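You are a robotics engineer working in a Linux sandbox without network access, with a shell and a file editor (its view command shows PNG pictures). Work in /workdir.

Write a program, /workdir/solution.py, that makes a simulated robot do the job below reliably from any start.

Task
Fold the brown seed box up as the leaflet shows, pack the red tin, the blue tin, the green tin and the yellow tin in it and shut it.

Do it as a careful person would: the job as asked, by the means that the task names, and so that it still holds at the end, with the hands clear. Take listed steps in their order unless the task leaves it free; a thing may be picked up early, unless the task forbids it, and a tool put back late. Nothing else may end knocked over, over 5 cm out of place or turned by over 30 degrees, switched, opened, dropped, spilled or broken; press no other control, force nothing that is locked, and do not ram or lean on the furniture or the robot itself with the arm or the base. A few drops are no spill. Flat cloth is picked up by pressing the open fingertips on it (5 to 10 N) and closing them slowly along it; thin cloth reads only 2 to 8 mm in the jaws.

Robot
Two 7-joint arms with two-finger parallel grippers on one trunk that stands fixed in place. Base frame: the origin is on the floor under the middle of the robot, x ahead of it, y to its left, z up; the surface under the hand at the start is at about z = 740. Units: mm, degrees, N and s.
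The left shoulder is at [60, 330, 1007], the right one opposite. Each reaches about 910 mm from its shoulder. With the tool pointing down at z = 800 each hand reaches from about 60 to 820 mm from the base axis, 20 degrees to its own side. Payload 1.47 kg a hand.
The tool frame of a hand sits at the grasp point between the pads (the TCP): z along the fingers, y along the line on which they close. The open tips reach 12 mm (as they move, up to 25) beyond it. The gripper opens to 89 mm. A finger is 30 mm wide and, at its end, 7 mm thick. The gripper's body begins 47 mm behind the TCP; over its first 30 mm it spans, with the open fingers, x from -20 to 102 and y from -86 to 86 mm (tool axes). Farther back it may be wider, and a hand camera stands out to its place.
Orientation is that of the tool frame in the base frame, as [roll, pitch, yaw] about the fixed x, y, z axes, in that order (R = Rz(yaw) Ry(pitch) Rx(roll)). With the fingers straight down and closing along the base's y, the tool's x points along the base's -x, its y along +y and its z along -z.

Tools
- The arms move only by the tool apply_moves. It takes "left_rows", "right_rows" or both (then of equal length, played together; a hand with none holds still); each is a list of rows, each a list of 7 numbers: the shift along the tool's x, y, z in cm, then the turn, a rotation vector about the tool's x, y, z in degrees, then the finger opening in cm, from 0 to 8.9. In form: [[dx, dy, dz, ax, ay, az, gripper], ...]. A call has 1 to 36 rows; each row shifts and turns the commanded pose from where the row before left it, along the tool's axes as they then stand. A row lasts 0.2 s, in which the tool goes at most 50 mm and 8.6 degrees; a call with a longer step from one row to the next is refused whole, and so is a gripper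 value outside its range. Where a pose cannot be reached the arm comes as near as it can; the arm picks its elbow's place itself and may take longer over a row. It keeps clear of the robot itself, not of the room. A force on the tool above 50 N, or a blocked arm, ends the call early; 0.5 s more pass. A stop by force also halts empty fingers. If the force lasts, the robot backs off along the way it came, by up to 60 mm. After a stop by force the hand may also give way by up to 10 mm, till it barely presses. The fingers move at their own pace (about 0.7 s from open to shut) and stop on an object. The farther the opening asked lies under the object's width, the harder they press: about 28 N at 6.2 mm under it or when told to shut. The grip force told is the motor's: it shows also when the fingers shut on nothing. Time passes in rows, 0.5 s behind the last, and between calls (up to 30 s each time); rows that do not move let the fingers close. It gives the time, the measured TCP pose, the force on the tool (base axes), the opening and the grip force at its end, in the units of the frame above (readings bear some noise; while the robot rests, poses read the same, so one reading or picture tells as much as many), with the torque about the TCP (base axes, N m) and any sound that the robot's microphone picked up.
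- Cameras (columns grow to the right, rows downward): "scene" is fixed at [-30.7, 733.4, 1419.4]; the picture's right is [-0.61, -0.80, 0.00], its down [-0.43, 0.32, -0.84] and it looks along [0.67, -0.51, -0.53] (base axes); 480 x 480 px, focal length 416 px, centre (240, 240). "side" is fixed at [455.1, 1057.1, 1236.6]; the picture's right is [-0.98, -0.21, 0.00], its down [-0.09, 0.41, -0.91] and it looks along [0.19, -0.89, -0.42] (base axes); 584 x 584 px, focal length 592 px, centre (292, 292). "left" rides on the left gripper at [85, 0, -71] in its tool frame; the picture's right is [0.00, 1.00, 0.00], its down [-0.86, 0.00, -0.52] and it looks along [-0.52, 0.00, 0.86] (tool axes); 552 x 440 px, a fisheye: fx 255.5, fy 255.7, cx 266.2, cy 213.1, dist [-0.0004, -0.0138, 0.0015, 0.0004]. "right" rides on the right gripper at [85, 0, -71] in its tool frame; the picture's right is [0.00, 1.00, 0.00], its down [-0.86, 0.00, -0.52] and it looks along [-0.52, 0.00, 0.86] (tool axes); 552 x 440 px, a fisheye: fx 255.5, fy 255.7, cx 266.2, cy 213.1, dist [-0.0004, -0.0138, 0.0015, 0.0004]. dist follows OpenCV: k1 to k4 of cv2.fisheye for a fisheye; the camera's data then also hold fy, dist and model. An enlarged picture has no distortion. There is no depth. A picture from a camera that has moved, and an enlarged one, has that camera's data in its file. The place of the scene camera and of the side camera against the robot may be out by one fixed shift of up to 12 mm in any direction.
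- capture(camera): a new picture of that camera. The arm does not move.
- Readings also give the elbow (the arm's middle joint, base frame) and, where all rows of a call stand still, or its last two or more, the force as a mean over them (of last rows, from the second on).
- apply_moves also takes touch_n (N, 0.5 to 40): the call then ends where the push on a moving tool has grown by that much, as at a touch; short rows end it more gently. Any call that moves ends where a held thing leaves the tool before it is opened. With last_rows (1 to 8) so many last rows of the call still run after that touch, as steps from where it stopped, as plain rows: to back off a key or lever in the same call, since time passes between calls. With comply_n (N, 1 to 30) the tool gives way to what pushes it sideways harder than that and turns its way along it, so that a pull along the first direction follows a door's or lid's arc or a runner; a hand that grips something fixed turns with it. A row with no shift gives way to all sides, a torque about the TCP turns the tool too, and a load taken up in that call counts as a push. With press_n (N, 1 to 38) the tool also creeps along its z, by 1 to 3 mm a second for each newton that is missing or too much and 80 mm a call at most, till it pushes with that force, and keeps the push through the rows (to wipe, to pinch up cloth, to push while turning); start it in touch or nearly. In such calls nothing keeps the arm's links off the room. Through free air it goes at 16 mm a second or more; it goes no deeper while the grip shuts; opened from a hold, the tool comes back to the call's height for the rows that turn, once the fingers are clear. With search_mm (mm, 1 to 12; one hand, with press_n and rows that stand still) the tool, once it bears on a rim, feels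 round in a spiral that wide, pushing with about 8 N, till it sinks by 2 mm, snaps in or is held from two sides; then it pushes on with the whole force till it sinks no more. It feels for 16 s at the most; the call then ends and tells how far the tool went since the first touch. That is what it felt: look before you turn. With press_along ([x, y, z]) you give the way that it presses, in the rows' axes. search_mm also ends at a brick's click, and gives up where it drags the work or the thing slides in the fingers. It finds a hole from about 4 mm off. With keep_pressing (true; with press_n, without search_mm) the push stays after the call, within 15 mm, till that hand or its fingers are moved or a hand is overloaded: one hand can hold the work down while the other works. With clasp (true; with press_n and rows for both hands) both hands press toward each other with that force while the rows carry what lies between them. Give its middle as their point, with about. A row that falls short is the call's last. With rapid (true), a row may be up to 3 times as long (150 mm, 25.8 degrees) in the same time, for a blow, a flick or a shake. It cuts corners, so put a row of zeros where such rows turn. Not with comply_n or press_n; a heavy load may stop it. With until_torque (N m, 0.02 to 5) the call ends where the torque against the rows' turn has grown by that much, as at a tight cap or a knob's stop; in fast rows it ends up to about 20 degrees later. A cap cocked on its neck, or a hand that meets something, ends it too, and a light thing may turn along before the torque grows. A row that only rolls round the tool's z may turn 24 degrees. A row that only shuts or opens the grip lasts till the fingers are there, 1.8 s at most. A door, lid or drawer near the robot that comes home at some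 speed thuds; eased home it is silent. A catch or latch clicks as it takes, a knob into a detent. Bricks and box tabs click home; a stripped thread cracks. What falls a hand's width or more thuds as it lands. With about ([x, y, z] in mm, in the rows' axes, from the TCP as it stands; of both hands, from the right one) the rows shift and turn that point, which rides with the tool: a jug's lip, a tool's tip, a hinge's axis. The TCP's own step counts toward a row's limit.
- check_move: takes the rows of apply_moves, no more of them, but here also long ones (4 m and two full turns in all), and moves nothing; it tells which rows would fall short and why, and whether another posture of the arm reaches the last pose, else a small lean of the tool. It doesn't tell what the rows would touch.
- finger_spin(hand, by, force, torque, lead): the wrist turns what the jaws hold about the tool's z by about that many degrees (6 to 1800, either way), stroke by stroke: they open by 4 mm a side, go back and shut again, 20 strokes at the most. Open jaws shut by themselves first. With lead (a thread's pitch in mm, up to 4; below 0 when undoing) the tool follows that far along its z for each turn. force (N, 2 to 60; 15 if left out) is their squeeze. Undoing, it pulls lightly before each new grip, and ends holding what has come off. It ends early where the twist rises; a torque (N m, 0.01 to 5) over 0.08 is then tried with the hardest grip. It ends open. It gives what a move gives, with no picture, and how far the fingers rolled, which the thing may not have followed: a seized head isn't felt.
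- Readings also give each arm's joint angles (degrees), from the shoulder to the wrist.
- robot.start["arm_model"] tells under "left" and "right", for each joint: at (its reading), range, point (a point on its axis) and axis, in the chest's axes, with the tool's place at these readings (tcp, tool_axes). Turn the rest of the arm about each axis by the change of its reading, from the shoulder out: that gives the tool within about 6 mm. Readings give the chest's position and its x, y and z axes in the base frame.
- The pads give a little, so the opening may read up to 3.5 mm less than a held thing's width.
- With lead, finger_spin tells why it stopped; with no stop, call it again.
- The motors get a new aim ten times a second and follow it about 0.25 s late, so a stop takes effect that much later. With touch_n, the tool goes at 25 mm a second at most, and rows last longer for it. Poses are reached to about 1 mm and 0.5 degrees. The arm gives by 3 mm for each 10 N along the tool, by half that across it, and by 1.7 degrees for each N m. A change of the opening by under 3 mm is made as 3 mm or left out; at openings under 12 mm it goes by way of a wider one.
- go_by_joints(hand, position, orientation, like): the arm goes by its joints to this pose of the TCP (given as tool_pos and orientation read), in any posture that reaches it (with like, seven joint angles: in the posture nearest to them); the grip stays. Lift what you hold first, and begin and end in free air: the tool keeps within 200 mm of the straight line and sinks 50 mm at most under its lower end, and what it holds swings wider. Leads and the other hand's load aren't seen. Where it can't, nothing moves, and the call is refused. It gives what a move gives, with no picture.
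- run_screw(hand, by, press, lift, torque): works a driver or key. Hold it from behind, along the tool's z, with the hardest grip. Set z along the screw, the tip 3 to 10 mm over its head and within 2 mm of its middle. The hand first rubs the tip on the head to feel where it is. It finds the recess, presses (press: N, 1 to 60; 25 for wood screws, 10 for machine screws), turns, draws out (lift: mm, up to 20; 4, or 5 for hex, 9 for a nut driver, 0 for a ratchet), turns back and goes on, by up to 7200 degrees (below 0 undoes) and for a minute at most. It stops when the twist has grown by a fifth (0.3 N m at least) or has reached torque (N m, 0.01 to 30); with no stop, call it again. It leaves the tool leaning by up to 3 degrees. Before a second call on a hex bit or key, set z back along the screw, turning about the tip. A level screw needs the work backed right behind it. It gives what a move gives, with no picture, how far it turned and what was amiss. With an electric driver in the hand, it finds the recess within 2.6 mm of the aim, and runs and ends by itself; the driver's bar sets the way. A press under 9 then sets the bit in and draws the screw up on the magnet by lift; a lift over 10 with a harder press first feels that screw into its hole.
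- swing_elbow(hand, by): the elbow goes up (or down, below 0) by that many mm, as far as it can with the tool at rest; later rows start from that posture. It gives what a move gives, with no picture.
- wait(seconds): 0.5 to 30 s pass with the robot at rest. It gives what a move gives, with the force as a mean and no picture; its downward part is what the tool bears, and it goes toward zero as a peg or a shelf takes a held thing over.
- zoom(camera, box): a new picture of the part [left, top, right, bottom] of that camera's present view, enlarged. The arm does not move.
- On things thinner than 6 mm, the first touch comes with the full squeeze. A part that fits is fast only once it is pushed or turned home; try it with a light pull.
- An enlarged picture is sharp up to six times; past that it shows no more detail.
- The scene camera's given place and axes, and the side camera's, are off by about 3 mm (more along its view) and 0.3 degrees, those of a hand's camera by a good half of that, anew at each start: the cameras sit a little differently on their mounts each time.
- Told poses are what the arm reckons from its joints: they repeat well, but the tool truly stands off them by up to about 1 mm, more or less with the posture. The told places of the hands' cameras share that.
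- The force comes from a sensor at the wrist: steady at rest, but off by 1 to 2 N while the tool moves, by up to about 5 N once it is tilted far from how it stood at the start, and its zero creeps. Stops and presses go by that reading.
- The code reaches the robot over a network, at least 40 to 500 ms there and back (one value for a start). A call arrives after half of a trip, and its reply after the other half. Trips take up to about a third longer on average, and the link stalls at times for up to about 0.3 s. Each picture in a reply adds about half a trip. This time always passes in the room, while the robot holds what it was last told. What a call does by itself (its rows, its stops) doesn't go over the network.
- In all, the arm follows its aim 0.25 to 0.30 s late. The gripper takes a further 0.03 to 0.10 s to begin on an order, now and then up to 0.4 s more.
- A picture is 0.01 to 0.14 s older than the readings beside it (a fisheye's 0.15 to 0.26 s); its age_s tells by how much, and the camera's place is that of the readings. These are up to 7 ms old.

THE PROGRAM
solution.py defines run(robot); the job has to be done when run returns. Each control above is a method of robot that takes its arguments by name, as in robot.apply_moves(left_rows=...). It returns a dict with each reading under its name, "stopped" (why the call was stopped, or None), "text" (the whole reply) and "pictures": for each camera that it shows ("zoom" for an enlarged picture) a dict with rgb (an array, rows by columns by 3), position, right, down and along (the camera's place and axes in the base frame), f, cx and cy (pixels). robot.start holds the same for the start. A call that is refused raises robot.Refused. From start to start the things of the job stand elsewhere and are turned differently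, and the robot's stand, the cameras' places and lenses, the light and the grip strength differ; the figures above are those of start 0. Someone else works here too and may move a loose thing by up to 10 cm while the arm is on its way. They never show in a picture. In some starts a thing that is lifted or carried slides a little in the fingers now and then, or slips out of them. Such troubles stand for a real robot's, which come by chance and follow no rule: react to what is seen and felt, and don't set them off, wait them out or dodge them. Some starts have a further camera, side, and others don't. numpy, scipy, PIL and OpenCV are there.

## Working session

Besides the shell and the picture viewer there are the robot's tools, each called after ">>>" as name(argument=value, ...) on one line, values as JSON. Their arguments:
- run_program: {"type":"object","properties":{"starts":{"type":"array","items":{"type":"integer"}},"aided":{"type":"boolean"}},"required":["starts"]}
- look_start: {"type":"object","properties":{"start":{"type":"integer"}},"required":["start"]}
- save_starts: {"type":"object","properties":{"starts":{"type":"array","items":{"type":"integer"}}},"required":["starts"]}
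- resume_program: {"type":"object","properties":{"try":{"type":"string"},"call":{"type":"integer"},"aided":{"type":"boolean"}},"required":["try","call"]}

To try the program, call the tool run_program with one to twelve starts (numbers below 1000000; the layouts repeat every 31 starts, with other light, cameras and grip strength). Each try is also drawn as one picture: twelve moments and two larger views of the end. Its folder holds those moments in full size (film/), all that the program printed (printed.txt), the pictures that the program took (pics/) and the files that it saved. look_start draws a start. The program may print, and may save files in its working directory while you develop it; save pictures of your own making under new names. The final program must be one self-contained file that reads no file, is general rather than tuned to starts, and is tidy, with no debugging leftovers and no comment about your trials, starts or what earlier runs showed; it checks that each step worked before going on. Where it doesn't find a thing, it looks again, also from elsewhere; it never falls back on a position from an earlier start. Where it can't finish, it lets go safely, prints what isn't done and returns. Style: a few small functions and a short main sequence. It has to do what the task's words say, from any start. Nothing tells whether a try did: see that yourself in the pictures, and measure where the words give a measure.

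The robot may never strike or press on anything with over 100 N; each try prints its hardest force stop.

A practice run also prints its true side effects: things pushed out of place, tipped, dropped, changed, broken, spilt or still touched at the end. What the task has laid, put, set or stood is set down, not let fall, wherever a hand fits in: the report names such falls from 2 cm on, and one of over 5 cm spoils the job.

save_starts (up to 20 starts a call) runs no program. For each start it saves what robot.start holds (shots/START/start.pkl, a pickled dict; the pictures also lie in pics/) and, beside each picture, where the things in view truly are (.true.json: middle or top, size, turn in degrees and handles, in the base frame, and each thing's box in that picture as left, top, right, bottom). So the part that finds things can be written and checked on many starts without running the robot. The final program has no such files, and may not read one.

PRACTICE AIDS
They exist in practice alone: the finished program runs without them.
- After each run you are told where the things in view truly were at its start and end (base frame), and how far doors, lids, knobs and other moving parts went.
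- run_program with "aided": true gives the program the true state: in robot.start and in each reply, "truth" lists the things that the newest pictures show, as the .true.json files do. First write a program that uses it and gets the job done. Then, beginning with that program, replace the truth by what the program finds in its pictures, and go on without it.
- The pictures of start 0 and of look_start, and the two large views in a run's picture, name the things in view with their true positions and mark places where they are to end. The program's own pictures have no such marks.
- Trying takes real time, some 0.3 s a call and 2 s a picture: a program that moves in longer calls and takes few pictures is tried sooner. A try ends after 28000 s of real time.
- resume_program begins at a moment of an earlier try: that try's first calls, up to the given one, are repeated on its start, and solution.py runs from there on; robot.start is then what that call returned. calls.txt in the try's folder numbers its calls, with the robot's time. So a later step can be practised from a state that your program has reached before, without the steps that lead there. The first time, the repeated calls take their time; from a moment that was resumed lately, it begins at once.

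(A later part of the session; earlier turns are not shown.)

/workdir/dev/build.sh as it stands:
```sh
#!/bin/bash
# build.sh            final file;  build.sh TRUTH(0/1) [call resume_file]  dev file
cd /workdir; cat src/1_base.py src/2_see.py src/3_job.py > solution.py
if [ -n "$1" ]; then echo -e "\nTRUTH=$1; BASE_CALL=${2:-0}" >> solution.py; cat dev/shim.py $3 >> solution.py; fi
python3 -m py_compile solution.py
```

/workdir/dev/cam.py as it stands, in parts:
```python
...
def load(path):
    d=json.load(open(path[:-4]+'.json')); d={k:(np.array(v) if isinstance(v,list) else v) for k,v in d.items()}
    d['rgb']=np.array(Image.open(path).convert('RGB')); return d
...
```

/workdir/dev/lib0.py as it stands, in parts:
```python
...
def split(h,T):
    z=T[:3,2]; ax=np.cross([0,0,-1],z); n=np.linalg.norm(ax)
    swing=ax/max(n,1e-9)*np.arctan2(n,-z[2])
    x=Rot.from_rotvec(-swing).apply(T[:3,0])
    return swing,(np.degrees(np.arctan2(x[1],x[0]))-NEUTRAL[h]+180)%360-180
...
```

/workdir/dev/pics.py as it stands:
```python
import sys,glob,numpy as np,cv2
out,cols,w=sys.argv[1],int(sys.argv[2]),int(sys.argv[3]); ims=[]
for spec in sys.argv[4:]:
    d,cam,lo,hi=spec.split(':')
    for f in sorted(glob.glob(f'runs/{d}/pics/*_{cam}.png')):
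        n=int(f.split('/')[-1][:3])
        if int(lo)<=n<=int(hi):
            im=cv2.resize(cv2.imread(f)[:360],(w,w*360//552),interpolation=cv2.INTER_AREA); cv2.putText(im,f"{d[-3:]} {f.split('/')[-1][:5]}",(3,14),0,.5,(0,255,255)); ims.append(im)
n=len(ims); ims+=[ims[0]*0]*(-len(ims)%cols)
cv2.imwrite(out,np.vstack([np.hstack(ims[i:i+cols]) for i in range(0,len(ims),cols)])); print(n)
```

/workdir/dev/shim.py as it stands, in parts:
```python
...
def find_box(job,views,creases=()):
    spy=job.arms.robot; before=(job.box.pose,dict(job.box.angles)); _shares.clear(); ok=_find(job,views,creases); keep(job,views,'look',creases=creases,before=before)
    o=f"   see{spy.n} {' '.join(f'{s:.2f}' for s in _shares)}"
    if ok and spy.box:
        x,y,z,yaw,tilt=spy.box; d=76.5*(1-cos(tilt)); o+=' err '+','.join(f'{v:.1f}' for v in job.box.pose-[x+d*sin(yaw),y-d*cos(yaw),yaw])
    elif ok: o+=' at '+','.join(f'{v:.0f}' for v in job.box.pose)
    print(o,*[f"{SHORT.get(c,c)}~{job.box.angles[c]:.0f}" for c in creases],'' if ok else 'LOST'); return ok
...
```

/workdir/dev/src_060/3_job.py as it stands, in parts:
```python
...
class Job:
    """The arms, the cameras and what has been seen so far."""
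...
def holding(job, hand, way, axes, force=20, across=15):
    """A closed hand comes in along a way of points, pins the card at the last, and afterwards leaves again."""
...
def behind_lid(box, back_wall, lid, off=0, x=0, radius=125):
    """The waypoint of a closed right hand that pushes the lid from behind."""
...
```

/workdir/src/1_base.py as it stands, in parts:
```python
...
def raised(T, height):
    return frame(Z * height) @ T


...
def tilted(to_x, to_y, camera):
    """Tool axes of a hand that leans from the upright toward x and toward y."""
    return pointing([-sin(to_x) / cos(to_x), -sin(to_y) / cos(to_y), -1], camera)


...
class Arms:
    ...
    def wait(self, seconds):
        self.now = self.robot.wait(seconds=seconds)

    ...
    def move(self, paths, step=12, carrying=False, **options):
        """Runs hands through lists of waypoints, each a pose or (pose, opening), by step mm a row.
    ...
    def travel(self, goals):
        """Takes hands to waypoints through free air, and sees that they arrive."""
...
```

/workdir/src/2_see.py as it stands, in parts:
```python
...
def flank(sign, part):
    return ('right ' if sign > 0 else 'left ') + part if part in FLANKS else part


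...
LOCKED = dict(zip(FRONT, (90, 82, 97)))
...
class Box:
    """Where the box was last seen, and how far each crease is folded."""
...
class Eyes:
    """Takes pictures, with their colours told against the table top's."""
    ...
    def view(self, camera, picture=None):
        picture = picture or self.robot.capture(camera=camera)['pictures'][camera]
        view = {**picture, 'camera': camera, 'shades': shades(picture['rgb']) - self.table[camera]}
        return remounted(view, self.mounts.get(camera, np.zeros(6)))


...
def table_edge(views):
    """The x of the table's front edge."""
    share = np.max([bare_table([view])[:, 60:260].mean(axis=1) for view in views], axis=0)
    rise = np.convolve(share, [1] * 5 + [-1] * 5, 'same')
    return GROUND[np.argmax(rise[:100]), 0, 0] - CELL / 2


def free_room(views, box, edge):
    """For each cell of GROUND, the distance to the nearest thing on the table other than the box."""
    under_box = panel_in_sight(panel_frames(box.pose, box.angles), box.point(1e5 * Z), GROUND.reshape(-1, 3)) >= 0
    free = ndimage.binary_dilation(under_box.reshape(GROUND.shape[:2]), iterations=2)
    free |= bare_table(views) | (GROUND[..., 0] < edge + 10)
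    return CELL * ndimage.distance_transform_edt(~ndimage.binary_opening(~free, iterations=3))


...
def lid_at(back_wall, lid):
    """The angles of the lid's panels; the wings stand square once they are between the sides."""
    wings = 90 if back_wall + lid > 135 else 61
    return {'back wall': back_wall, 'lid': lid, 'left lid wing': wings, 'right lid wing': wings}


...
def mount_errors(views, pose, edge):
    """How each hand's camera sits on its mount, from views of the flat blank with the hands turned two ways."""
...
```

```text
Trouble: the box is nowhere to be seen
Not done: shut the lid

start 548: the program ran to its end; ended at 886 s after 390 calls; force stops 0; side effects: none; picture: runs/064_start548/film.png
truly, at the start (base frame, mm): brown seed box middle [607.0, 182.0, 741.0], turned 28.0 degrees; tin middle [670.0, -238.0, 758.0], turned 98.0 degrees; brown seed box inside top [606.0, 183.0, 743.0], turned 28.0 degrees; tin middle [642.0, -159.0, 758.0], turned 107.0 degrees; tin middle [591.0, -266.0, 758.0], turned 116.0 degrees; tin middle [563.0, -187.0, 758.0], turned 125.0 degrees; brown seed box left back ear middle [470.0, 218.0, 741.0], turned to 0.0 degrees (shut 90.0, open 0.0); brown seed box left side middle [516.0, 132.0, 741.0], turned to 0.0 degrees (shut 90.0, open 0.0); tin board middle [617.0, -212.0, 745.0], turned 110.0 degrees; brown seed box left lid wing middle [432.0, 308.0, 741.0], turned to 0.0 degrees (shut 90.0, open 0.0); brown seed box back wall middle [560.0, 268.0, 741.0], turned to -0.0 degrees (shut 90.0, open 0.0); brown seed box left front ear middle [564.0, 44.0, 741.0], turned to -0.0 degrees (shut 90.0, open 0.0); brown seed box lid middle [516.0, 350.0, 741.0], turned to 0.0 degrees (shut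 90.0, open 0.0); brown seed box front wall middle [654.0, 95.0, 741.0], turned to -0.0 degrees (shut 90.0, open 0.0); brown seed box wall top middle [666.0, 73.0, 741.0], turned to -0.0 degrees (shut 90.0, open 0.0); brown seed box lid flap middle [474.0, 428.0, 741.0], turned to 0.0 degrees (shut 90.0, open 0.0)
truly, at the end (base frame, mm): brown seed box middle [545.0, 171.0, 741.0], turned 90.0 degrees; tin middle [574.0, 206.0, 755.0], turned 99.0 degrees; brown seed box inside top [543.0, 171.0, 743.0], turned 90.0 degrees; tin middle [517.0, 206.0, 755.0], turned 107.0 degrees; tin middle [575.0, 138.0, 755.0], turned 117.0 degrees; tin middle [516.0, 138.0, 755.0], turned 124.0 degrees; brown seed box left lid wing middle [544.0, 93.0, 766.0], turned to 87.6 degrees (shut 90.0, open 0.0); brown seed box left side middle [546.0, 90.0, 763.0], turned to 90.6 degrees (shut 90.0, open 0.0); brown seed box right lid wing middle [542.0, 249.0, 766.0], turned to 87.7 degrees (shut 90.0, open 0.0); brown seed box right side middle [545.0, 252.0, 763.0], turned to 91.0 degrees (shut 90.0, open 0.0); brown seed box left back ear middle [474.0, 114.0, 763.0], turned to 93.8 degrees (shut 90.0, open 0.0); brown seed box right back ear middle [472.0, 227.0, 762.0], turned to 90.9 degrees (shut 90.0, open 0.0); brown seed box left front ear middle [619.0, 117.0, 763.0], turned to 89.6 degrees (shut 90.0, open 0.0); brown seed box lid middle [541.0, 171.0, 783.0], turned to 91.0 degrees (shut 90.0, open 0.0); brown seed box right front ear middle [618.0, 225.0, 763.0], turned to 89.6 degrees (shut 90.0, open 0.0); brown seed box wall top middle [619.0, 171.0, 785.0], turned to 84.4 degrees (shut 90.0, open 0.0)
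truly, parts that move: brown seed box left back ear turns from 90 (shut) to 0 (open) degrees: 0 at the start, -73.1 to 162.9 on the way, 93.8 at the end; brown seed box left side turns from 90 (shut) to 0 (open) degrees: 0 at the start, 0 to 158.9 on the way, 90.6 at the end; brown seed box left lid wing turns from 90 (shut) to 0 (open) degrees: 0 at the start, 0 to 119.4 on the way, 87.6 at the end; brown seed box back wall turns from 90 (shut) to 0 (open) degrees: -0 at the start, -0.4 to 90.6 on the way, 90.6 at the end; brown seed box left front ear turns from 90 (shut) to 0 (open) degrees: -0 at the start, -73.1 to 157.7 on the way, 89.6 at the end; brown seed box lid turns from 90 (shut) to 0 (open) degrees: 0 at the start, -0.9 to 91 on the way, 91 at the end; brown seed box front wall turns from 90 (shut) to 0 (open) degrees: -0 at the start, -1.1 to 90.7 on the way, 89.3 at the end; brown seed box wall top turns from 90 (shut) to 0 (open) degrees: -0 at the start, -0 to 98.7 on the way, 84.4 at the end
The box is folded, packed and shut.
```

```bash
cd /workdir && cp -r src dev/src_064
ls runs/064_start511/pics | grep png | tail -62 | tr '\n' ' ' | sed 's/.png//g'; echo; sed -n '335,385p' runs/064_start511/calls.txt | awk '{print $1":"$2":"substr($4,1,5)}' | tr '\n' ' '; echo; ls runs/064_start314/pics | grep png | tail -48 | tr '\n' ' '| sed 's/.png//g'; ls runs/064_start511/film
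```

```text
319_left 320_right 323_right 325_right 336_left 337_right 340_right 343_right 354_left 355_right 358_right 360_right 370_left 371_right 375_right 377_right 388_left 389_right 394_left 395_right 415_left 416_right 419_left 420_right 422_left 423_right 424_scene 433_left 434_right 436_left 437_right 439_left 440_right 441_scene 450_left 451_right 453_left 454_right 456_left 457_right 458_scene 467_left 468_right 470_left 471_right 473_left 474_right 475_scene 484_left 485_right 487_left 488_right 490_left 491_right 492_scene 501_left 502_right 504_left 505_right 507_left 508_right 509_scene 
335:670.5:apply 336:672.1:apply 337:676.5:apply 338:680.0:apply 339:681.8:apply 340:683.6:apply 341:684.8:apply 342:685.9:wait 343:685.9:captu 344:686.0:captu 345:689.2:apply 346:691.5:go_by 347:692.8:apply 348:693.9:wait 349:693.9:captu 350:694.0:captu 351:699.6:apply 352:702.6:apply 353:705.6:apply 354:707.6:apply 355:708.6:apply 356:709.6:apply 357:710.6:apply 358:711.6:apply 359:713.8:apply 360:718.0:apply 361:719.6:apply 362:721.2:apply 363:723.0:apply 364:724.6:apply 365:727.2:apply 366:730.4:apply 367:733.0:apply 368:734.0:wait 369:734.1:captu 370:734.2:captu 371:737.9:apply 372:739.7:apply 373:739.8:captu 374:739.9:captu 375:744.2:apply 376:744.2:captu 377:744.3:captu 378:744.4:captu 379:749.4:apply 380:750.2:apply 381:751.0:apply 382:754.6:apply 383:757.6:go_by 384:759.1:go_by 385:760.3:apply 
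339_right 342_right 344_right 357_left 358_right 364_left 365_right 368_right 371_right 373_right 376_right 378_right 390_left 391_right 397_left 398_right 401_right 403_right 405_right 407_right 409_right 422_left 423_right 428_left 429_right 433_right 435_right 437_right 439_right 441_right 454_left 455_right 462_left 463_right 467_right 469_right 472_right 476_right 478_right 490_left 491_right 496_left 497_right 500_right 502_right 505_right 507_right 509_right 00_0s.png
01_32s.png
02_59s.png
03_98s.png
04_168s.png
05_244s.png
06_307s.png
07_430s.png
08_603s.png
09_770s.png
10_813s.png
11_864s.png
```

View /workdir/runs/064_start511/film.png

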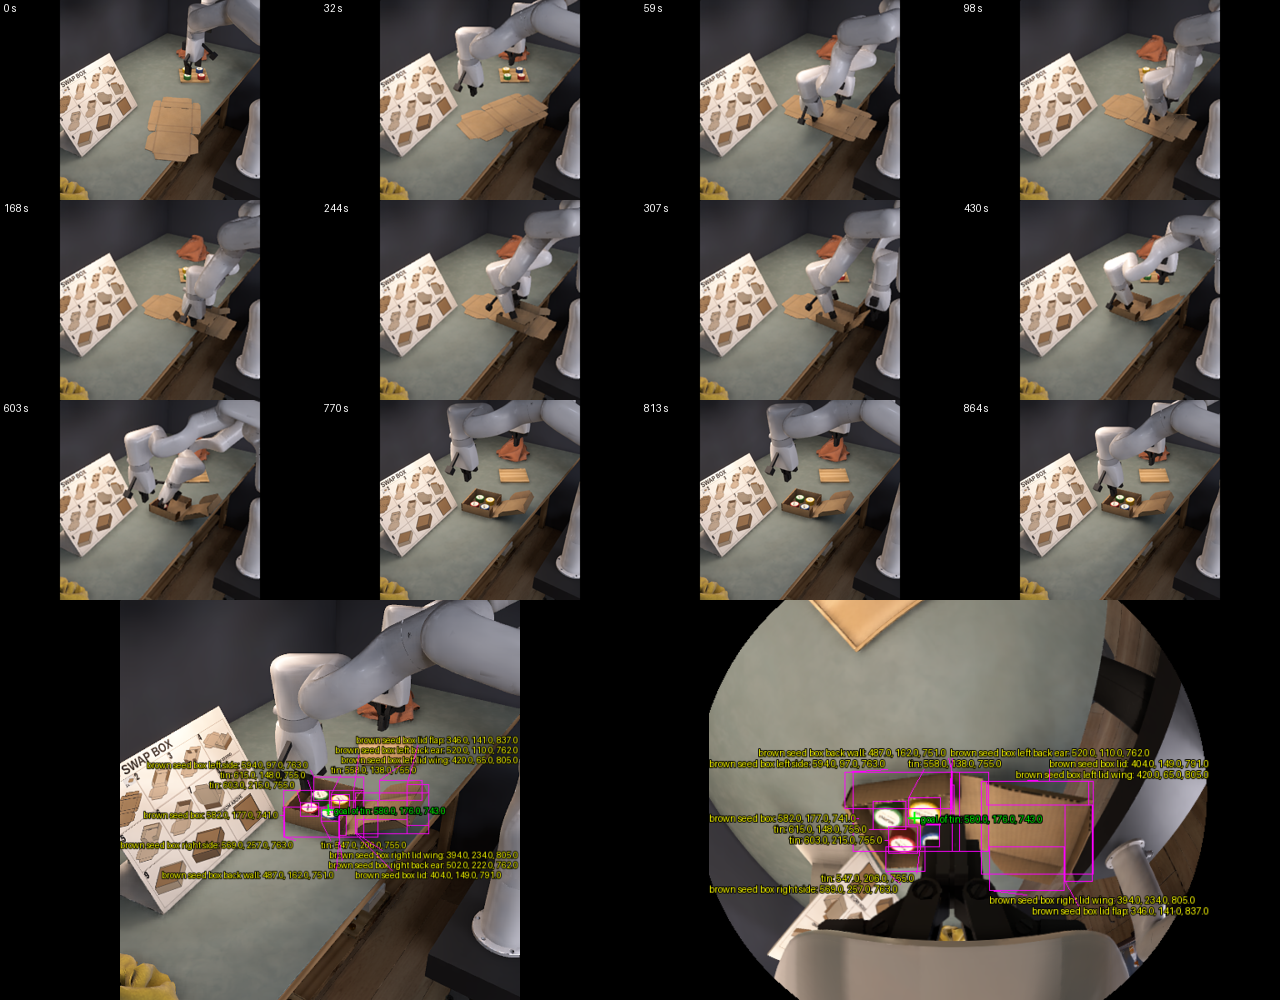

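```bash
cd /workdir && python3 dev/pics.py view/a.png 4 380 064_start511:left:388:420 064_start511:right:388:420
cat dev/shim.py | head -70; cat dev/r3.py | head -30
cat > solution.py <<'E'
def run(robot):
    r = robot.start
    print({k: r[k] for k in ('right_tool_pos', 'right_orientation', 'right_wrist_force', 'right_joint angles', 'left_tool_pos', 'left_wrist_force')})
    print([l for l in r['text'].split('\n') if 'reach' in l or 'short' in l])
    for c in ('left', 'right', 'scene'):
        robot.capture(camera=c)
E
```

```text
8


# ======== development shim ========
import sys, pickle, inspect, os, time as _time
np.set_printoptions(suppress=True, linewidth=200, precision=1)
SHORT={'front wall':'FW','wall top':'WT','inner wall':'IW','left front ear':'LFE','right front ear':'RFE','left back ear':'LBE','right back ear':'RBE','left side':'LS','right side':'RS','back wall':'BW','lid':'LID','lid flap':'FL','left lid wing':'LW','right lid wing':'RW'}
class Spy:
    def __init__(s, robot):
        s.r=robot; s.start=robot.start; s.Refused=robot.Refused; s.n=BASE_CALL; s.ang={}; s.shown={}; s.box=None; s.tins=[]; s.plan=''; s.note(robot.start)
    def note(s,r):
        tins=[]
        for t in r.get('truth',[]):
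            if t['name']=='brown seed box': s.box=[*t['centre'],t['yaw'],t['tilt']]
            elif 'now' in t and t['name'][15:] in SHORT: s.ang[t['name'][15:]]=t['now']
            elif t['name'].endswith('tin'): tins.append(t['centre'])
        if tins: s.tins=tins
    def __getattr__(s,name):
        def call(**kw):
            r=getattr(s.r,name)(**kw); s.n+=1; s.note(r)
            who=[f.function for f in inspect.stack(0)[1:8] if f.function not in('move','<lambda>','__enter__','__exit__','call','crease','run','<module>','real_run','<dictcomp>','<listcomp>')][:2]
            now={SHORT[k]:round(v) for k,v in s.ang.items()}
            if s.box: now['box']=','.join(str(round(v)) for v in s.box)
            ch=' '.join(f'{k}={v}' for k,v in now.items() if (s.shown.get(k,0)!=v if k=='box' else abs(s.shown.get(k,0)-v)>1))
            for e in ch.split(): s.shown[e.split('=')[0]]=now[e.split('=')[0]]
            o=''
            if 'left_wrist_force' in r and name!='capture':
                for h in HANDS:
                    F=np.array(r[h+'_wrist_force']); w=r[h+'_width']
                    if np.linalg.norm(F)>2.5: o+=f" {h[0]}F{','.join(str(round(v)) for v in F)}"
                    if w>0.5 and s.shown.get(h)!=round(w): o+=f" {h[0]}w{w}"
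                    s.shown[h]=round(w)
            ex=[e[:170] for e in r['text'].split('\n') if e and not e.startswith(('time','left_','right_','chest')) and 'stops so far' not in e and 'joints allow' not in e] if name=='apply_moves' else []
            if s.plan and who[0]!='travel': ex.append(s.plan); s.plan=''
            if ex and ('out of reach' in ' '.join(ex) or 'joints allow' in ' '.join(ex)): ex.append(str([r[h+'_joint angles'] for h in HANDS]))
            if name not in('capture','zoom'): print(('' if (ch or ex or (who[0] not in('travel','shift') and who!=['wait','look'])) else '.')+f"{s.n} t{r['time']:.0f} {'<'.join(who[:2 if who[0] in('travel','shift','grip','wait') else 1])}{o} {ch}",*ex)
            return r
        return call
def keep(job,views,tag,**kw):
    spy=job.arms.robot
    pickle.dump(dict(views=[{k:v for k,v in w.items() if k!='shades'} for w in views],box=spy.box,ang=dict(spy.ang),tins=spy.tins,table=job.eyes.table,mounts=job.eyes.mounts,
        edge=job.edge,room=job.room,pose=job.box.pose,angles=dict(job.box.angles),aim=dict(job.arms.aim),clicks=job.arms.clicks,jaw=dict(job.arms.jaw),who=[f.function for f in inspect.stack(0)[2:7]],**kw),open(f'{tag}_{spy.n:03d}.pkl','wb'))
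_find=Job.find_box; _agree=agreement; _shares=[]
def agreement(*a):
    _shares.append(_agree(*a)); return _shares[-1]
def find_box(job,views,creases=()):
    spy=job.arms.robot; before=(job.box.pose,dict(job.box.angles)); _shares.clear(); ok=_find(job,views,creases); keep(job,views,'look',creases=creases,before=before)
    o=f"   see{spy.n} {' '.join(f'{s:.2f}' for s in _shares)}"
    if ok and spy.box:
        x,y,z,yaw,tilt=spy.box; d=76.5*(1-cos(tilt)); o+=' err '+','.join(f'{v:.1f}' for v in job.box.pose-[x+d*sin(yaw),y-d*cos(yaw),yaw])
    elif ok: o+=' at '+','.join(f'{v:.0f}' for v in job.box.pose)
    print(o,*[f"{SHORT.get(c,c)}~{job.box.angles[c]:.0f}" for c in creases],'' if ok else 'LOST'); return ok
Job.find_box=find_box
_tins=find_tins
def find_tins(view,*a):
    f=_tins(view,*a); job=JOB[0]; keep(job,[view],'tin',args=a); T=np.array(job.arms.robot.tins or [[0,0,0]])
    print('   tins',*[c[0]+','.join(f'{v:.0f}' for v in (p-T[np.argmin(np.hypot(*(T-p)[:,:2].T))])[:2]) for c,p in f.items()]); return f
_spots=drag_spots
def drag_spots(job,frames):
    r=_spots(job,frames); T=frames[-1]; job.arms.robot.plan=f"to {T[0,3]:.0f},{T[1,3]:.0f},{np.degrees(np.arctan2(T[1,0],T[0,0])):.0f} by {[v[:2].tolist() for v in (r or {}).values()]}"; return r
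JOB=[]; _init=Job.__init__
def init(job,robot): _init(job,robot); JOB.append(job)
Job.__init__=init
def restore(robot,path):
    path='/workdir/runs/'+path
    L=pickle.load(open(path,'rb')); robot.start={**robot.r.wait(seconds=.5),'pictures':{}}; robot.ang.update(L['ang']); job=Job(robot); robot.n+=1
    job.eyes.table,job.eyes.mounts,job.edge,job.room,job.box.pose,job.box.angles,job.arms.aim,job.arms.jaw=[L[k] for k in 'table mounts edge room pose angles aim jaw'.split()]
    return job
def goon(job,first,last=None):
    for name in list(STEPS)[first:last]:
        if not attempt(job,STEPS[name]): return print('FAILED',name)

_fit_tin=fit_tin
def fit_tin(s):
    r=_fit_tin(s); T=np.array(JOB[0].arms.robot.tins); print('   FIT',[len(x[1]) for x in s],r[0],(r[1]*100).round(),'true',T[np.argmin(np.linalg.norm(T-r[0],axis=1))]); return r
_patch=paint_patch
def paint_patch(view,*a):
    keep(JOB[0],[view],'tin',args=a); return _patch(view,*a)
DROPS={'red':(-64,-10),'blue':(-90,0),'green':(2,30),'yellow':(-32,-25)}
def resume(robot):
    job=restore(robot,f'057_start101/look_{BASE_CALL}.pkl'); arms,box=job.arms,job.box
    ALL=dict(PLACES); PLACES.clear()
    for c,p in DROPS.items():
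        PLACES[c]=ALL[c]
        arms.travel({'left': job.aside('left', 230)}); pick_tin(job,c)
        T=over(box.point([*p,0]),64)
        arms.move({'right':[raised(arms.aim['right'],43),T]},step=25); arms.grip('right',70); arms.shift('right',70*Z); arms.wait(2)
        print('DROP',c,[(t['centre'],t.get('tilt')) for t in robot.capture(camera='right')['truth'] if t['name']=='tin' and t['centre'][1]>0])
        print('RESULT',attempt(job,pack))
```

>>> resume_program(try="064_start511", call=352)

```text
start 511: the program ran to its end; ended at 703 s after 3 calls; force stops 0; side effects: swap box flap is still touched; picture: runs/065_start511/film.png
truly, at the start (base frame, mm): brown seed box middle [479.0, 218.0, 741.0], turned 27.0 degrees; tin middle [540.0, -190.0, 758.0], turned -68.0 degrees; brown seed box inside top [478.0, 219.0, 743.0], turned 27.0 degrees; tin middle [588.0, -260.0, 758.0], turned -59.0 degrees; tin middle [610.0, -143.0, 758.0], turned -50.0 degrees; tin middle [657.0, -213.0, 758.0], turned -41.0 degrees; brown seed box left front ear middle [432.0, 82.0, 741.0], turned to -0.0 degrees (shut 90.0, open 0.0); brown seed box left side middle [387.0, 171.0, 741.0], turned to 0.0 degrees (shut 90.0, open 0.0); brown seed box front wall middle [523.0, 130.0, 741.0], turned to -0.0 degrees (shut 90.0, open 0.0); brown seed box wall top middle [535.0, 108.0, 741.0], turned to -0.0 degrees (shut 90.0, open 0.0); brown seed box inner wall middle [546.0, 86.0, 741.0], turned to 0.0 degrees (shut 90.0, open 0.0); tin board middle [599.0, -201.0, 745.0], turned -56.0 degrees; brown seed box left back ear middle [343.0, 259.0, 741.0], turned to 0.0 degrees (shut 90.0, open 0.0); brown seed box back wall middle [435.0, 306.0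, 741.0], turned to -0.0 degrees (shut 90.0, open 0.0); brown seed box right front ear middle [616.0, 175.0, 741.0], turned to -0.0 degrees (shut 90.0, open 0.0); brown seed box right side middle [571.0, 264.0, 741.0], turned to 0.0 degrees (shut 90.0, open 0.0)
truly, at the end (base frame, mm): brown seed box middle [539.0, 172.0, 741.0], turned 90.0 degrees; tin middle [566.0, 206.0, 755.0], turned -68.0 degrees; brown seed box inside top [537.0, 172.0, 743.0], turned 90.0 degrees; tin middle [509.0, 206.0, 755.0], turned -59.0 degrees; tin middle [567.0, 139.0, 755.0], turned -49.0 degrees; tin middle [509.0, 138.0, 755.0], turned -41.0 degrees; brown seed box lid flap middle [298.0, 172.0, 826.0], turned to 96.1 degrees (shut 90.0, open 0.0); brown seed box lid middle [356.0, 172.0, 785.0], turned to -1.9 degrees (shut 90.0, open 0.0); brown seed box right lid wing middle [359.0, 257.0, 799.0], turned to 61.6 degrees (shut 90.0, open 0.0); brown seed box left lid wing middle [359.0, 88.0, 799.0], turned to 63.0 degrees (shut 90.0, open 0.0); brown seed box right side middle [539.0, 253.0, 763.0], turned to 91.1 degrees (shut 90.0, open 0.0); brown seed box right back ear middle [467.0, 229.0, 762.0], turned to 93.0 degrees (shut 90.0, open 0.0); brown seed box back wall middle [443.0, 172.0, 750.0], turned to 23.4 degrees (shut 90.0, open 0.0); brown seed box right front ear middle [612.0, 226.0, 762.0], turned to 89.6 degrees (shut 90.0, open 0.0); brown seed box wall top middle [613.0, 172.0, 785.0], turned to 82.7 degrees (shut 90.0, open 0.0); brown seed box inner wall middle [609.0, 172.0, 764.0], turned to 96.3 degrees (shut 90.0, open 0.0)
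truly, parts that move: brown seed box left front ear turns from 90 (shut) to 0 (open) degrees: -0 at the start, -74.8 to 155.6 on the way, 89.6 at the end; brown seed box left side turns from 90 (shut) to 0 (open) degrees: 0 at the start, 0 to 159.4 on the way, 91.7 at the end; brown seed box front wall turns from 90 (shut) to 0 (open) degrees: -0 at the start, -1 to 90.6 on the way, 89.4 at the end; brown seed box wall top turns from 90 (shut) to 0 (open) degrees: -0 at the start, -0 to 89.6 on the way, 82.7 at the end; brown seed box inner wall turns from 90 (shut) to 0 (open) degrees: 0 at the start, 0 to 109.3 on the way, 96.3 at the end; brown seed box left back ear turns from 90 (shut) to 0 (open) degrees: 0 at the start, -74.7 to 166.7 on the way, 95.7 at the end; brown seed box back wall turns from 90 (shut) to 0 (open) degrees: -0 at the start, -0.9 to 85.2 on the way, 23.4 at the end; brown seed box right front ear turns from 90 (shut) to 0 (open) degrees: -0 at the start, -73.3 to 155.4 on the way, 89.6 at the end
{'right_tool_pos': [275.7, 178.6, 814.5], 'right_orientation': [179.8, -19.9, 90.2], 'right_wrist_force': [-1.0, 0.1, 0.6], 'right_joint angles': [31.1, 23.7, 33.6, 126.2, -11.6, 16.4, -19.2], 'left_tool_pos': [492.3, 301.9, 876.8], 'left_wrist_force': [0.4, -0.5, -0.2]}
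[]
```

```bash
cd /workdir && dev/build.sh && ls runs/065_start511/pics && python3 dev/pics.py view/a.png 3 440 064_start511:left:394:394 065_start511:left:1:999 064_start511:left:415:415 064_start511:right:395:395 065_start511:right:1:999 064_start511:right:416:416
```

```text
399_left.json
399_left.png
400_right.json
400_right.png
401_scene.json
401_scene.png
6
```

View /workdir/view/a.png

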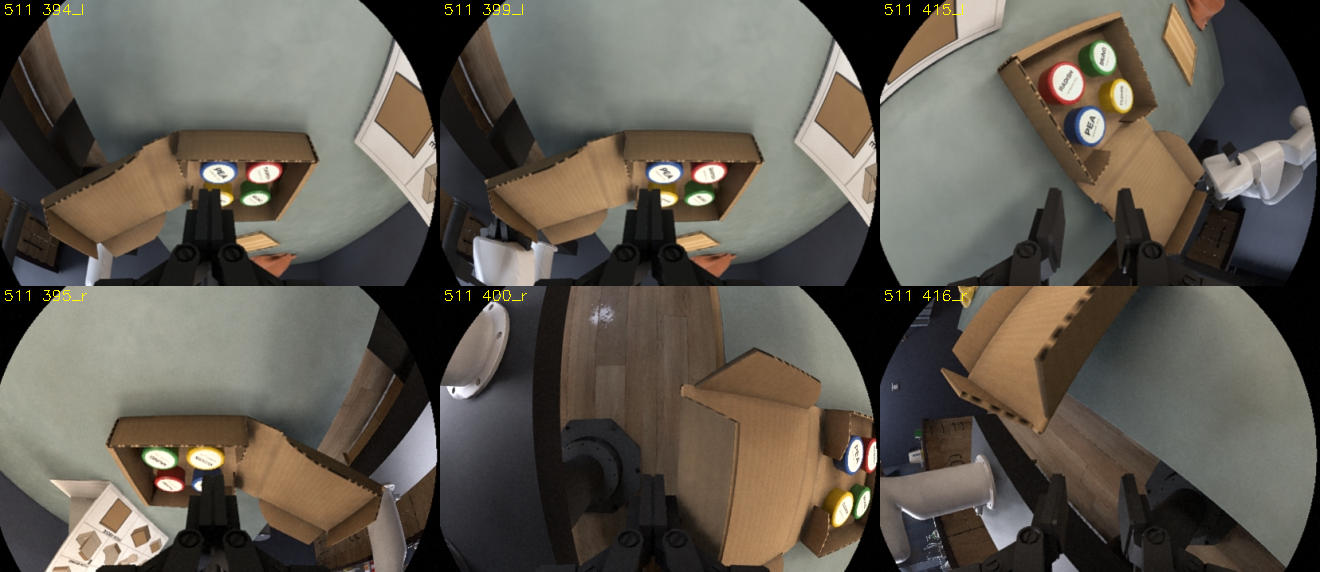

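```bash
cd /workdir; python3 dev/pics.py view/a.png 4 330 064_start314:right:344:391
```

```text
9
```

View /workdir/view/a.png

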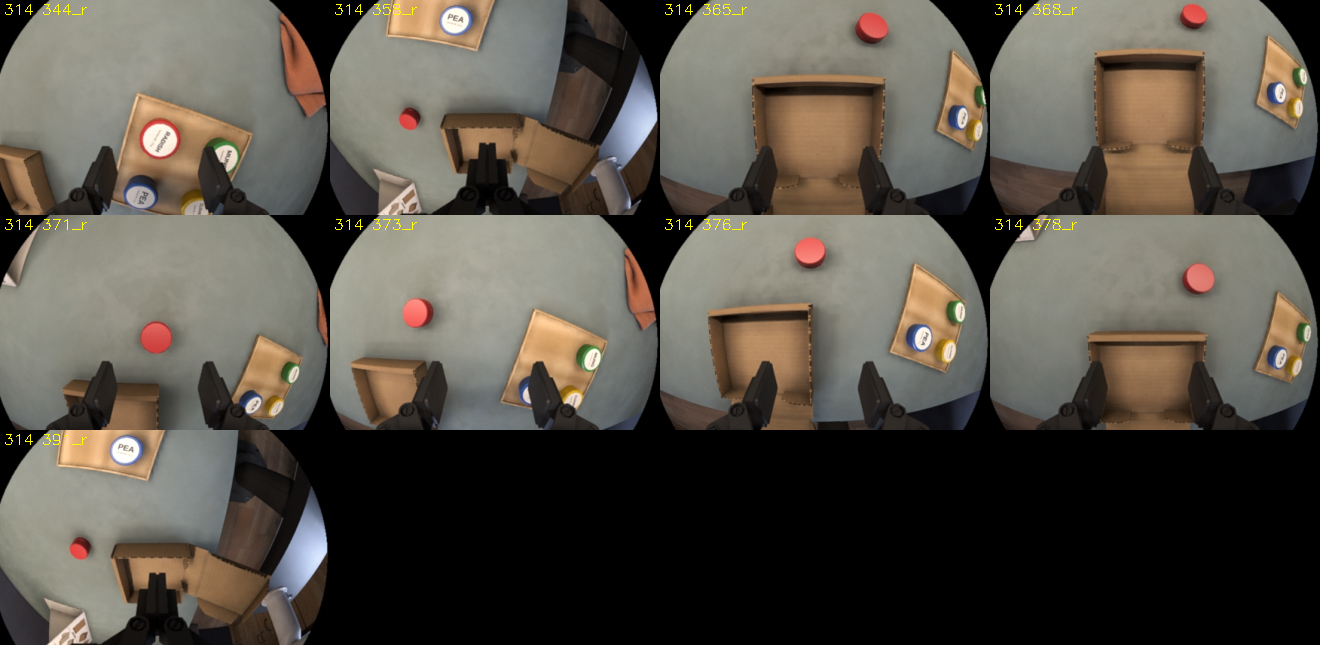

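```bash
cd /workdir
cat > dev/clean.py <<'E'

import json, glob, types
from PIL import Image
def load_pic(run,name):
    d=json.load(open(f'/workdir/runs/{run}/pics/{name}.json'))
    d={k:(np.array(v) if isinstance(v,list) else v) for k,v in d.items()}
    d['rgb']=np.array(Image.open(f'/workdir/runs/{run}/pics/{name}.png').convert('RGB')); return d
def offline(run,job=None):
    job=job or Job.__new__(Job)
    names=[f.split('/')[-1][:-4] for f in sorted(glob.glob(f'/workdir/runs/{run}/pics/*.png')) if '/000_' not in f]
    E=Eyes(types.SimpleNamespace(start={'pictures':{c:load_pic(run,'000_'+c) for c in ('left','right','scene')}}))
    V=lambda *ns:[E.view(n[4:],load_pic(run,n)) for n in ns]
    find=globals().get('_find',Job.find_box)
    job.box=Box(); job.angles_seen=dict(job.box.angles); job.edge=table_edge(V(*names[3:5])); find(job,V(*names[3:5])); job.room=free_room(V(*names[:5]),job.box,job.edge)
    k=next(i for i,n in enumerate(names) if i>4 and abs(load_pic(run,n)['right'][1])>0.8)
    find(job,V(*names[k+2:k+4])); E.mounts=mount_errors(V(*names[k:k+4]),job.box.pose,job.edge)
    job.box.angles.update({flank(s,p):90 for s in (1,-1) for p in ('side','front ear','back ear')},**LOCKED); job.box.angles.update({**lid_at(33,0),'lid flap':87})
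    job.box.pose=np.array([535,170,90.]); job.angles_seen=dict(job.box.angles)
    return job,E,V,names
def restore_clean(robot,run):
    robot.start={**robot.r.wait(seconds=.5),'pictures':{}}; job=Job(robot); robot.n+=1
    job,E,V,names=offline(run,job); job.eyes.table,job.eyes.mounts=E.table,E.mounts
    return job,V
E
cat > dev/r4.py <<'E'
def resume(robot):
    job,V=restore_clean(robot,'064_start511'); arms,box=job.arms,job.box
    job.find_box(V('394_left','395_right'),['back wall']); print(box.pose,box.angles['back wall'])
    start=behind_lid(box,20.5,0,10)[0]
    arms.travel({'right':raised(start,90)}); arms.move({'right':[start]}); robot.capture(camera='left')
    with holding(job,'left',[(35,-73,85),(35,-73,46)],tilted(20,-15,-Y),force=11,across=-8):
        for a in np.linspace(20.5,90,7):
            arms.move({'right':[behind_lid(box,a,0)]},step=15); robot.capture(camera='right'); robot.capture(camera='left'); print('a',a,arms.now['right_tool_pos'],arms.aim['right'][:3,3],arms.now['right_joint angles'])
E
sed -n '71,90p' dev/shim.py; dev/build.sh 1 350 "dev/clean.py dev/r4.py"
for r in 064_start548 064_start186 064_start511; do grep -n "go_by" runs/$r/calls.txt | awk -F: -v r=$r '$1>335 && $1<372{print $1}' | tail -1 | while read n; do sed -n "$((n+4)),$((n+24))p" runs/$r/calls.txt | awk '{if(p)printf "%.1f ",$2-p; p=$2}'; echo; done; done
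```

```text
real_run=run
def run(robot):
    sys.stdout=open('log.txt','w',buffering=1); t=_time.time()
    try: (resume if BASE_CALL else real_run)(Spy(robot))
    except Exception:
        import traceback; print(traceback.format_exc()[-700:])
    print('real',round(_time.time()-t))
6.0 2.4 3.4 2.3 1.3 1.2 1.3 1.3 6.3 4.2 1.9 1.8 2.1 1.9 2.9 3.8 2.8 1.3 0.3 0.5 
5.8 2.3 3.0 2.1 1.1 1.1 1.1 1.1 6.0 4.1 1.7 1.7 2.0 1.7 2.7 3.1 2.6 1.2 0.1 0.2 
5.6 3.0 3.0 2.0 1.0 1.0 1.0 1.0 2.2 4.2 1.6 1.6 1.8 1.6 2.6 3.2 2.6 1.0 0.1 0.1 
```

>>> resume_program(try="064_start511", call=350, aided=true)

```text
start 511: the program ran to its end; ended at 725 s after 32 calls; force stops 0; side effects: none; picture: runs/066_start511/film.png
truly, at the start (base frame, mm): brown seed box middle [479.0, 218.0, 741.0], turned 27.0 degrees; tin middle [540.0, -190.0, 758.0], turned -68.0 degrees; brown seed box inside top [478.0, 219.0, 743.0], turned 27.0 degrees; tin middle [588.0, -260.0, 758.0], turned -59.0 degrees; tin middle [610.0, -143.0, 758.0], turned -50.0 degrees; tin middle [657.0, -213.0, 758.0], turned -41.0 degrees; brown seed box left front ear middle [432.0, 82.0, 741.0], turned to -0.0 degrees (shut 90.0, open 0.0); brown seed box left side middle [387.0, 171.0, 741.0], turned to 0.0 degrees (shut 90.0, open 0.0); brown seed box front wall middle [523.0, 130.0, 741.0], turned to -0.0 degrees (shut 90.0, open 0.0); brown seed box wall top middle [535.0, 108.0, 741.0], turned to -0.0 degrees (shut 90.0, open 0.0); brown seed box inner wall middle [546.0, 86.0, 741.0], turned to 0.0 degrees (shut 90.0, open 0.0); tin board middle [599.0, -201.0, 745.0], turned -56.0 degrees; brown seed box left back ear middle [343.0, 259.0, 741.0], turned to 0.0 degrees (shut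 90.0, open 0.0); brown seed box back wall middle [435.0, 306.0, 741.0], turned to -0.0 degrees (shut 90.0, open 0.0); brown seed box right front ear middle [616.0, 175.0, 741.0], turned to -0.0 degrees (shut 90.0, open 0.0); brown seed box right side middle [571.0, 264.0, 741.0], turned to 0.0 degrees (shut 90.0, open 0.0)
truly, at the end (base frame, mm): brown seed box middle [538.0, 172.0, 741.0], turned 87.0 degrees; tin middle [567.0, 205.0, 755.0], turned -71.0 degrees; brown seed box inside top [536.0, 172.0, 743.0], turned 87.0 degrees; tin middle [511.0, 208.0, 755.0], turned -62.0 degrees; tin middle [565.0, 137.0, 755.0], turned -52.0 degrees; tin middle [507.0, 140.0, 755.0], turned -44.0 degrees; brown seed box wall top middle [611.0, 168.0, 785.0], turned to 82.7 degrees (shut 90.0, open 0.0); brown seed box right front ear middle [614.0, 221.0, 762.0], turned to 89.6 degrees (shut 90.0, open 0.0); brown seed box lid middle [353.0, 183.0, 778.0], turned to -0.2 degrees (shut 90.0, open 0.0); brown seed box lid flap middle [290.0, 186.0, 817.0], turned to 87.9 degrees (shut 90.0, open 0.0); brown seed box inner wall middle [608.0, 168.0, 764.0], turned to 96.3 degrees (shut 90.0, open 0.0); brown seed box front wall middle [615.0, 167.0, 763.0], turned to 89.4 degrees (shut 90.0, open 0.0); brown seed box left lid wing middle [350.0, 98.0, 793.0], turned to 63.0 degrees (shut 90.0, open 0.0); brown seed box right lid wing middle [360.0, 267.0, 792.0], turned to 61.6 degrees (shut 90.0, open 0.0); brown seed box right side middle [543.0, 253.0, 763.0], turned to 91.1 degrees (shut 90.0, open 0.0); brown seed box left front ear middle [608.0, 114.0, 762.0], turned to 89.6 degrees (shut 90.0, open 0.0)
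truly, parts that move: brown seed box left front ear turns from 90 (shut) to 0 (open) degrees: -0 at the start, -74.8 to 155.6 on the way, 89.6 at the end; brown seed box left side turns from 90 (shut) to 0 (open) degrees: 0 at the start, 0 to 159.4 on the way, 91.7 at the end; brown seed box front wall turns from 90 (shut) to 0 (open) degrees: -0 at the start, -1 to 90.6 on the way, 89.4 at the end; brown seed box wall top turns from 90 (shut) to 0 (open) degrees: -0 at the start, -0 to 89.6 on the way, 82.7 at the end; brown seed box inner wall turns from 90 (shut) to 0 (open) degrees: 0 at the start, 0 to 109.3 on the way, 96.3 at the end; brown seed box left back ear turns from 90 (shut) to 0 (open) degrees: 0 at the start, -74.7 to 166.7 on the way, 95.7 at the end; brown seed box back wall turns from 90 (shut) to 0 (open) degrees: -0 at the start, -0.9 to 85.2 on the way, 5.3 at the end; brown seed box right front ear turns from 90 (shut) to 0 (open) degrees: -0 at the start, -73.3 to 155.4 on the way, 89.6 at the end
```

```bash
cd /workdir && dev/build.sh; cut -c1-330 runs/066_start511/log.txt
```

```text
   see351 0.96 err 2.1,0.4,-0.1 BW~31 
[534.1 172.4  89.9] 30.929021887883177
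352 t704 travel<resume LS=92 RS=91 RBE=93 LBE=96 RW=62 LW=63 LFE=90 RFE=90 BW=29 WT=83 FL=71 LID=-2 IW=96 box=515,172,741,86,0
353 t706 resume BW=5 FL=97 box=538,172,741,87,0
355 t709 travel<holding FW=89
356 t711 holding lF-5,0,14 box=538,172,742,87,0
357 t712 shift<press lF-1,-1,9 FL=95 box=538,172,741,87,0
.358 t713 shift<press lF0,-1,10 
.359 t714 shift<press lF1,-1,10 
.360 t715 shift<press lF1,-1,10 
361 t716 resume lF0,-1,10 FL=98
a 20.5 [273.9, 179.2, 811.4] [274.3 178.7 811.7] [30.9, 24.3, 33.8, 126.3, -12.9, 15.8, -17.7]
364 t717 resume lF0,-1,10 FL=106 LID=0
a 32.083333333333336 [290.1, 179.5, 846.2] [290.8 178.7 845.7] [25.8, 21.2, 38.4, 124.0, -8.8, 21.6, -21.9]
367 t718 resume lF1,-1,10  right hand out of reach, approached as far as the arm can: row 1 (row 1: the arm would meet the other arm; short by 9.0 mm and 0.0 degrees) [[39.3, 53.7, -52.4, 83.4, 57.5, 85.9, -27.2], [25.5, 21.1, 38.6, 123.7, -8.5, 22.0, -22.3]]
a 43.66666666666667 [291.9, 179.6, 848.0] [313.8 178.6 875.8] [25.5, 21.1, 38.6, 123.7, -8.5, 22.0, -22.3]
370 t719 resume lF1,-1,10  right hand out of reach, approached as far as the arm can: row 1 (row 1: the arm would meet the other arm; short by 13.0 mm and 0.0 degrees) [[39.3, 53.7, -52.4, 83.4, 57.5, 85.9, -27.2], [25.5, 21.1, 38.6, 123.7, -8.5, 22.0, -22.3]]
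a 55.25 [291.9, 179.6, 848.0] [342.4 178.6 900.7] [25.5, 21.1, 38.6, 123.7, -8.5, 22.0, -22.3]
373 t720 resume lF1,-1,10 FL=108 right hand out of reach, approached as far as the arm can: row 1 (row 1: the arm would meet the other arm; short by 12.0 mm and 0.0 degrees) [[39.3, 53.7, -52.4, 83.4, 57.5, 85.9, -27.2], [25.3, 21.1, 38.6, 123.7, -8.5, 22.0, -22.5]]
a 66.83333333333334 [292.9, 179.4, 848.0] [375.4 178.5 919.3] [25.3, 21.1, 38.6, 123.7, -8.5, 22.0, -22.5]
376 t722 resume lF0,-1,10 FL=88
a 78.41666666666667 [330.0, 179.3, 860.0] [411.4 178.4 930.8] [24.9, 22.1, 36.2, 119.1, -5.0, 25.7, -28.5]
379 t723 resume lF0,-1,10 
a 90.0 [366.7, 179.9, 866.2] [449.1 178.3 937.5] [23.1, 24.9, 35.5, 113.7, -5.2, 29.1, -31.7]
382 t725 holding 
real 90
```

```bash
cd /workdir
for f in runs/057_*/log.txt; do echo "$f BW before: $(awk '/swing_lid_over/{exit} {print}' $f | grep -o 'BW=[0-9]*' | tail -1) $(awk '/swing_lid_over/{exit} {print}' $f | grep -o 'box=[0-9,-]*' | tail -1) :: $(grep -m2 'swing_lid_over' $f | cut -d' ' -f4- | cut -c1-70 | tr '\n' '|')"; done
echo; cat runs/05[57]_*/log.txt | grep "out of reach" | sed -E 's/^\.?[0-9]+ t[0-9]+ ([a-z_<]+) .*(left|right) hand out of reach[^(]*\(rows? [0-9, to-]+: ([^;]*);( short by [0-9.]+ mm and [0-9.]+)?.*/\1 \2 \3 \4/' | cut -c1-150 | sort | uniq -c | sort -rn | head -30
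```

```text
runs/057_start100/log.txt BW before: BW=33 box=536,171,741,90,0 :: |BW=27 FL=99 box=541,170,741,90,0|
runs/057_start101/log.txt BW before: BW=36 box=535,171,741,90,0 :: |BW=29 FL=102 box=541,171,741,90,0|
runs/057_start102/log.txt BW before: BW=33 box=534,171,741,90,0 :: ||
runs/057_start103/log.txt BW before: BW=33 box=538,171,741,90,0 :: |rF-2,-1,2 BW=25 LID=-2 FL=94 box=544,171,741,90,0|
runs/057_start104/log.txt BW before: BW=33 box=534,171,741,90,0 :: |BW=23 LID=-2 FL=96 box=541,171,741,90,0|
runs/057_start105/log.txt BW before: BW=36 box=540,174,741,90,0 :: |BW=29 FL=99 box=544,173,741,90,0|
runs/057_start107/log.txt BW before: BW=31 box=535,172,741,90,0 :: ||
runs/057_start124/log.txt BW before: BW=33 box=537,170,741,89,0 :: |BW=23 LID=-2 FL=96 box=544,170,741,90,0|
runs/057_start130/log.txt BW before: BW=33 box=528,170,741,90,0 :: |BW=24 LID=-2 FL=95 box=536,170,741,90,0|
runs/057_start97/log.txt BW before: BW=36 box=535,170,741,90,0 :: |BW=28 FL=91 box=542,169,741,90,0|

      2 travel<packed right joint 1 at its end (1 is at the shoulder)  short by 6.0 mm and 4.0
      2 let_go right the arm would meet the other arm  short by 6.0 mm and 0.0
      2 let_go right the arm would meet the other arm  short by 10.0 mm and 0.0
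      1 travel<packed right joint 1 at its end (1 is at the shoulder)  short by 5.0 mm and 3.0
      1 travel<holding right the arm would meet the other arm  short by 6.0 mm and 0.0
      1 set_tin_down right joint 1 at its end (1 is at the shoulder)  short by 23.0 mm and 0.0
      1 let_go right the arm would meet the other arm  short by 7.0 mm and 0.0
      1 let_go right the arm would meet the other arm  short by 4.0 mm and 0.0
      1 let_go right the arm would meet the other arm  short by 11.0 mm and 0.0
      1 holding right the arm would meet the other arm  short by 7.0 mm and 0.0
```

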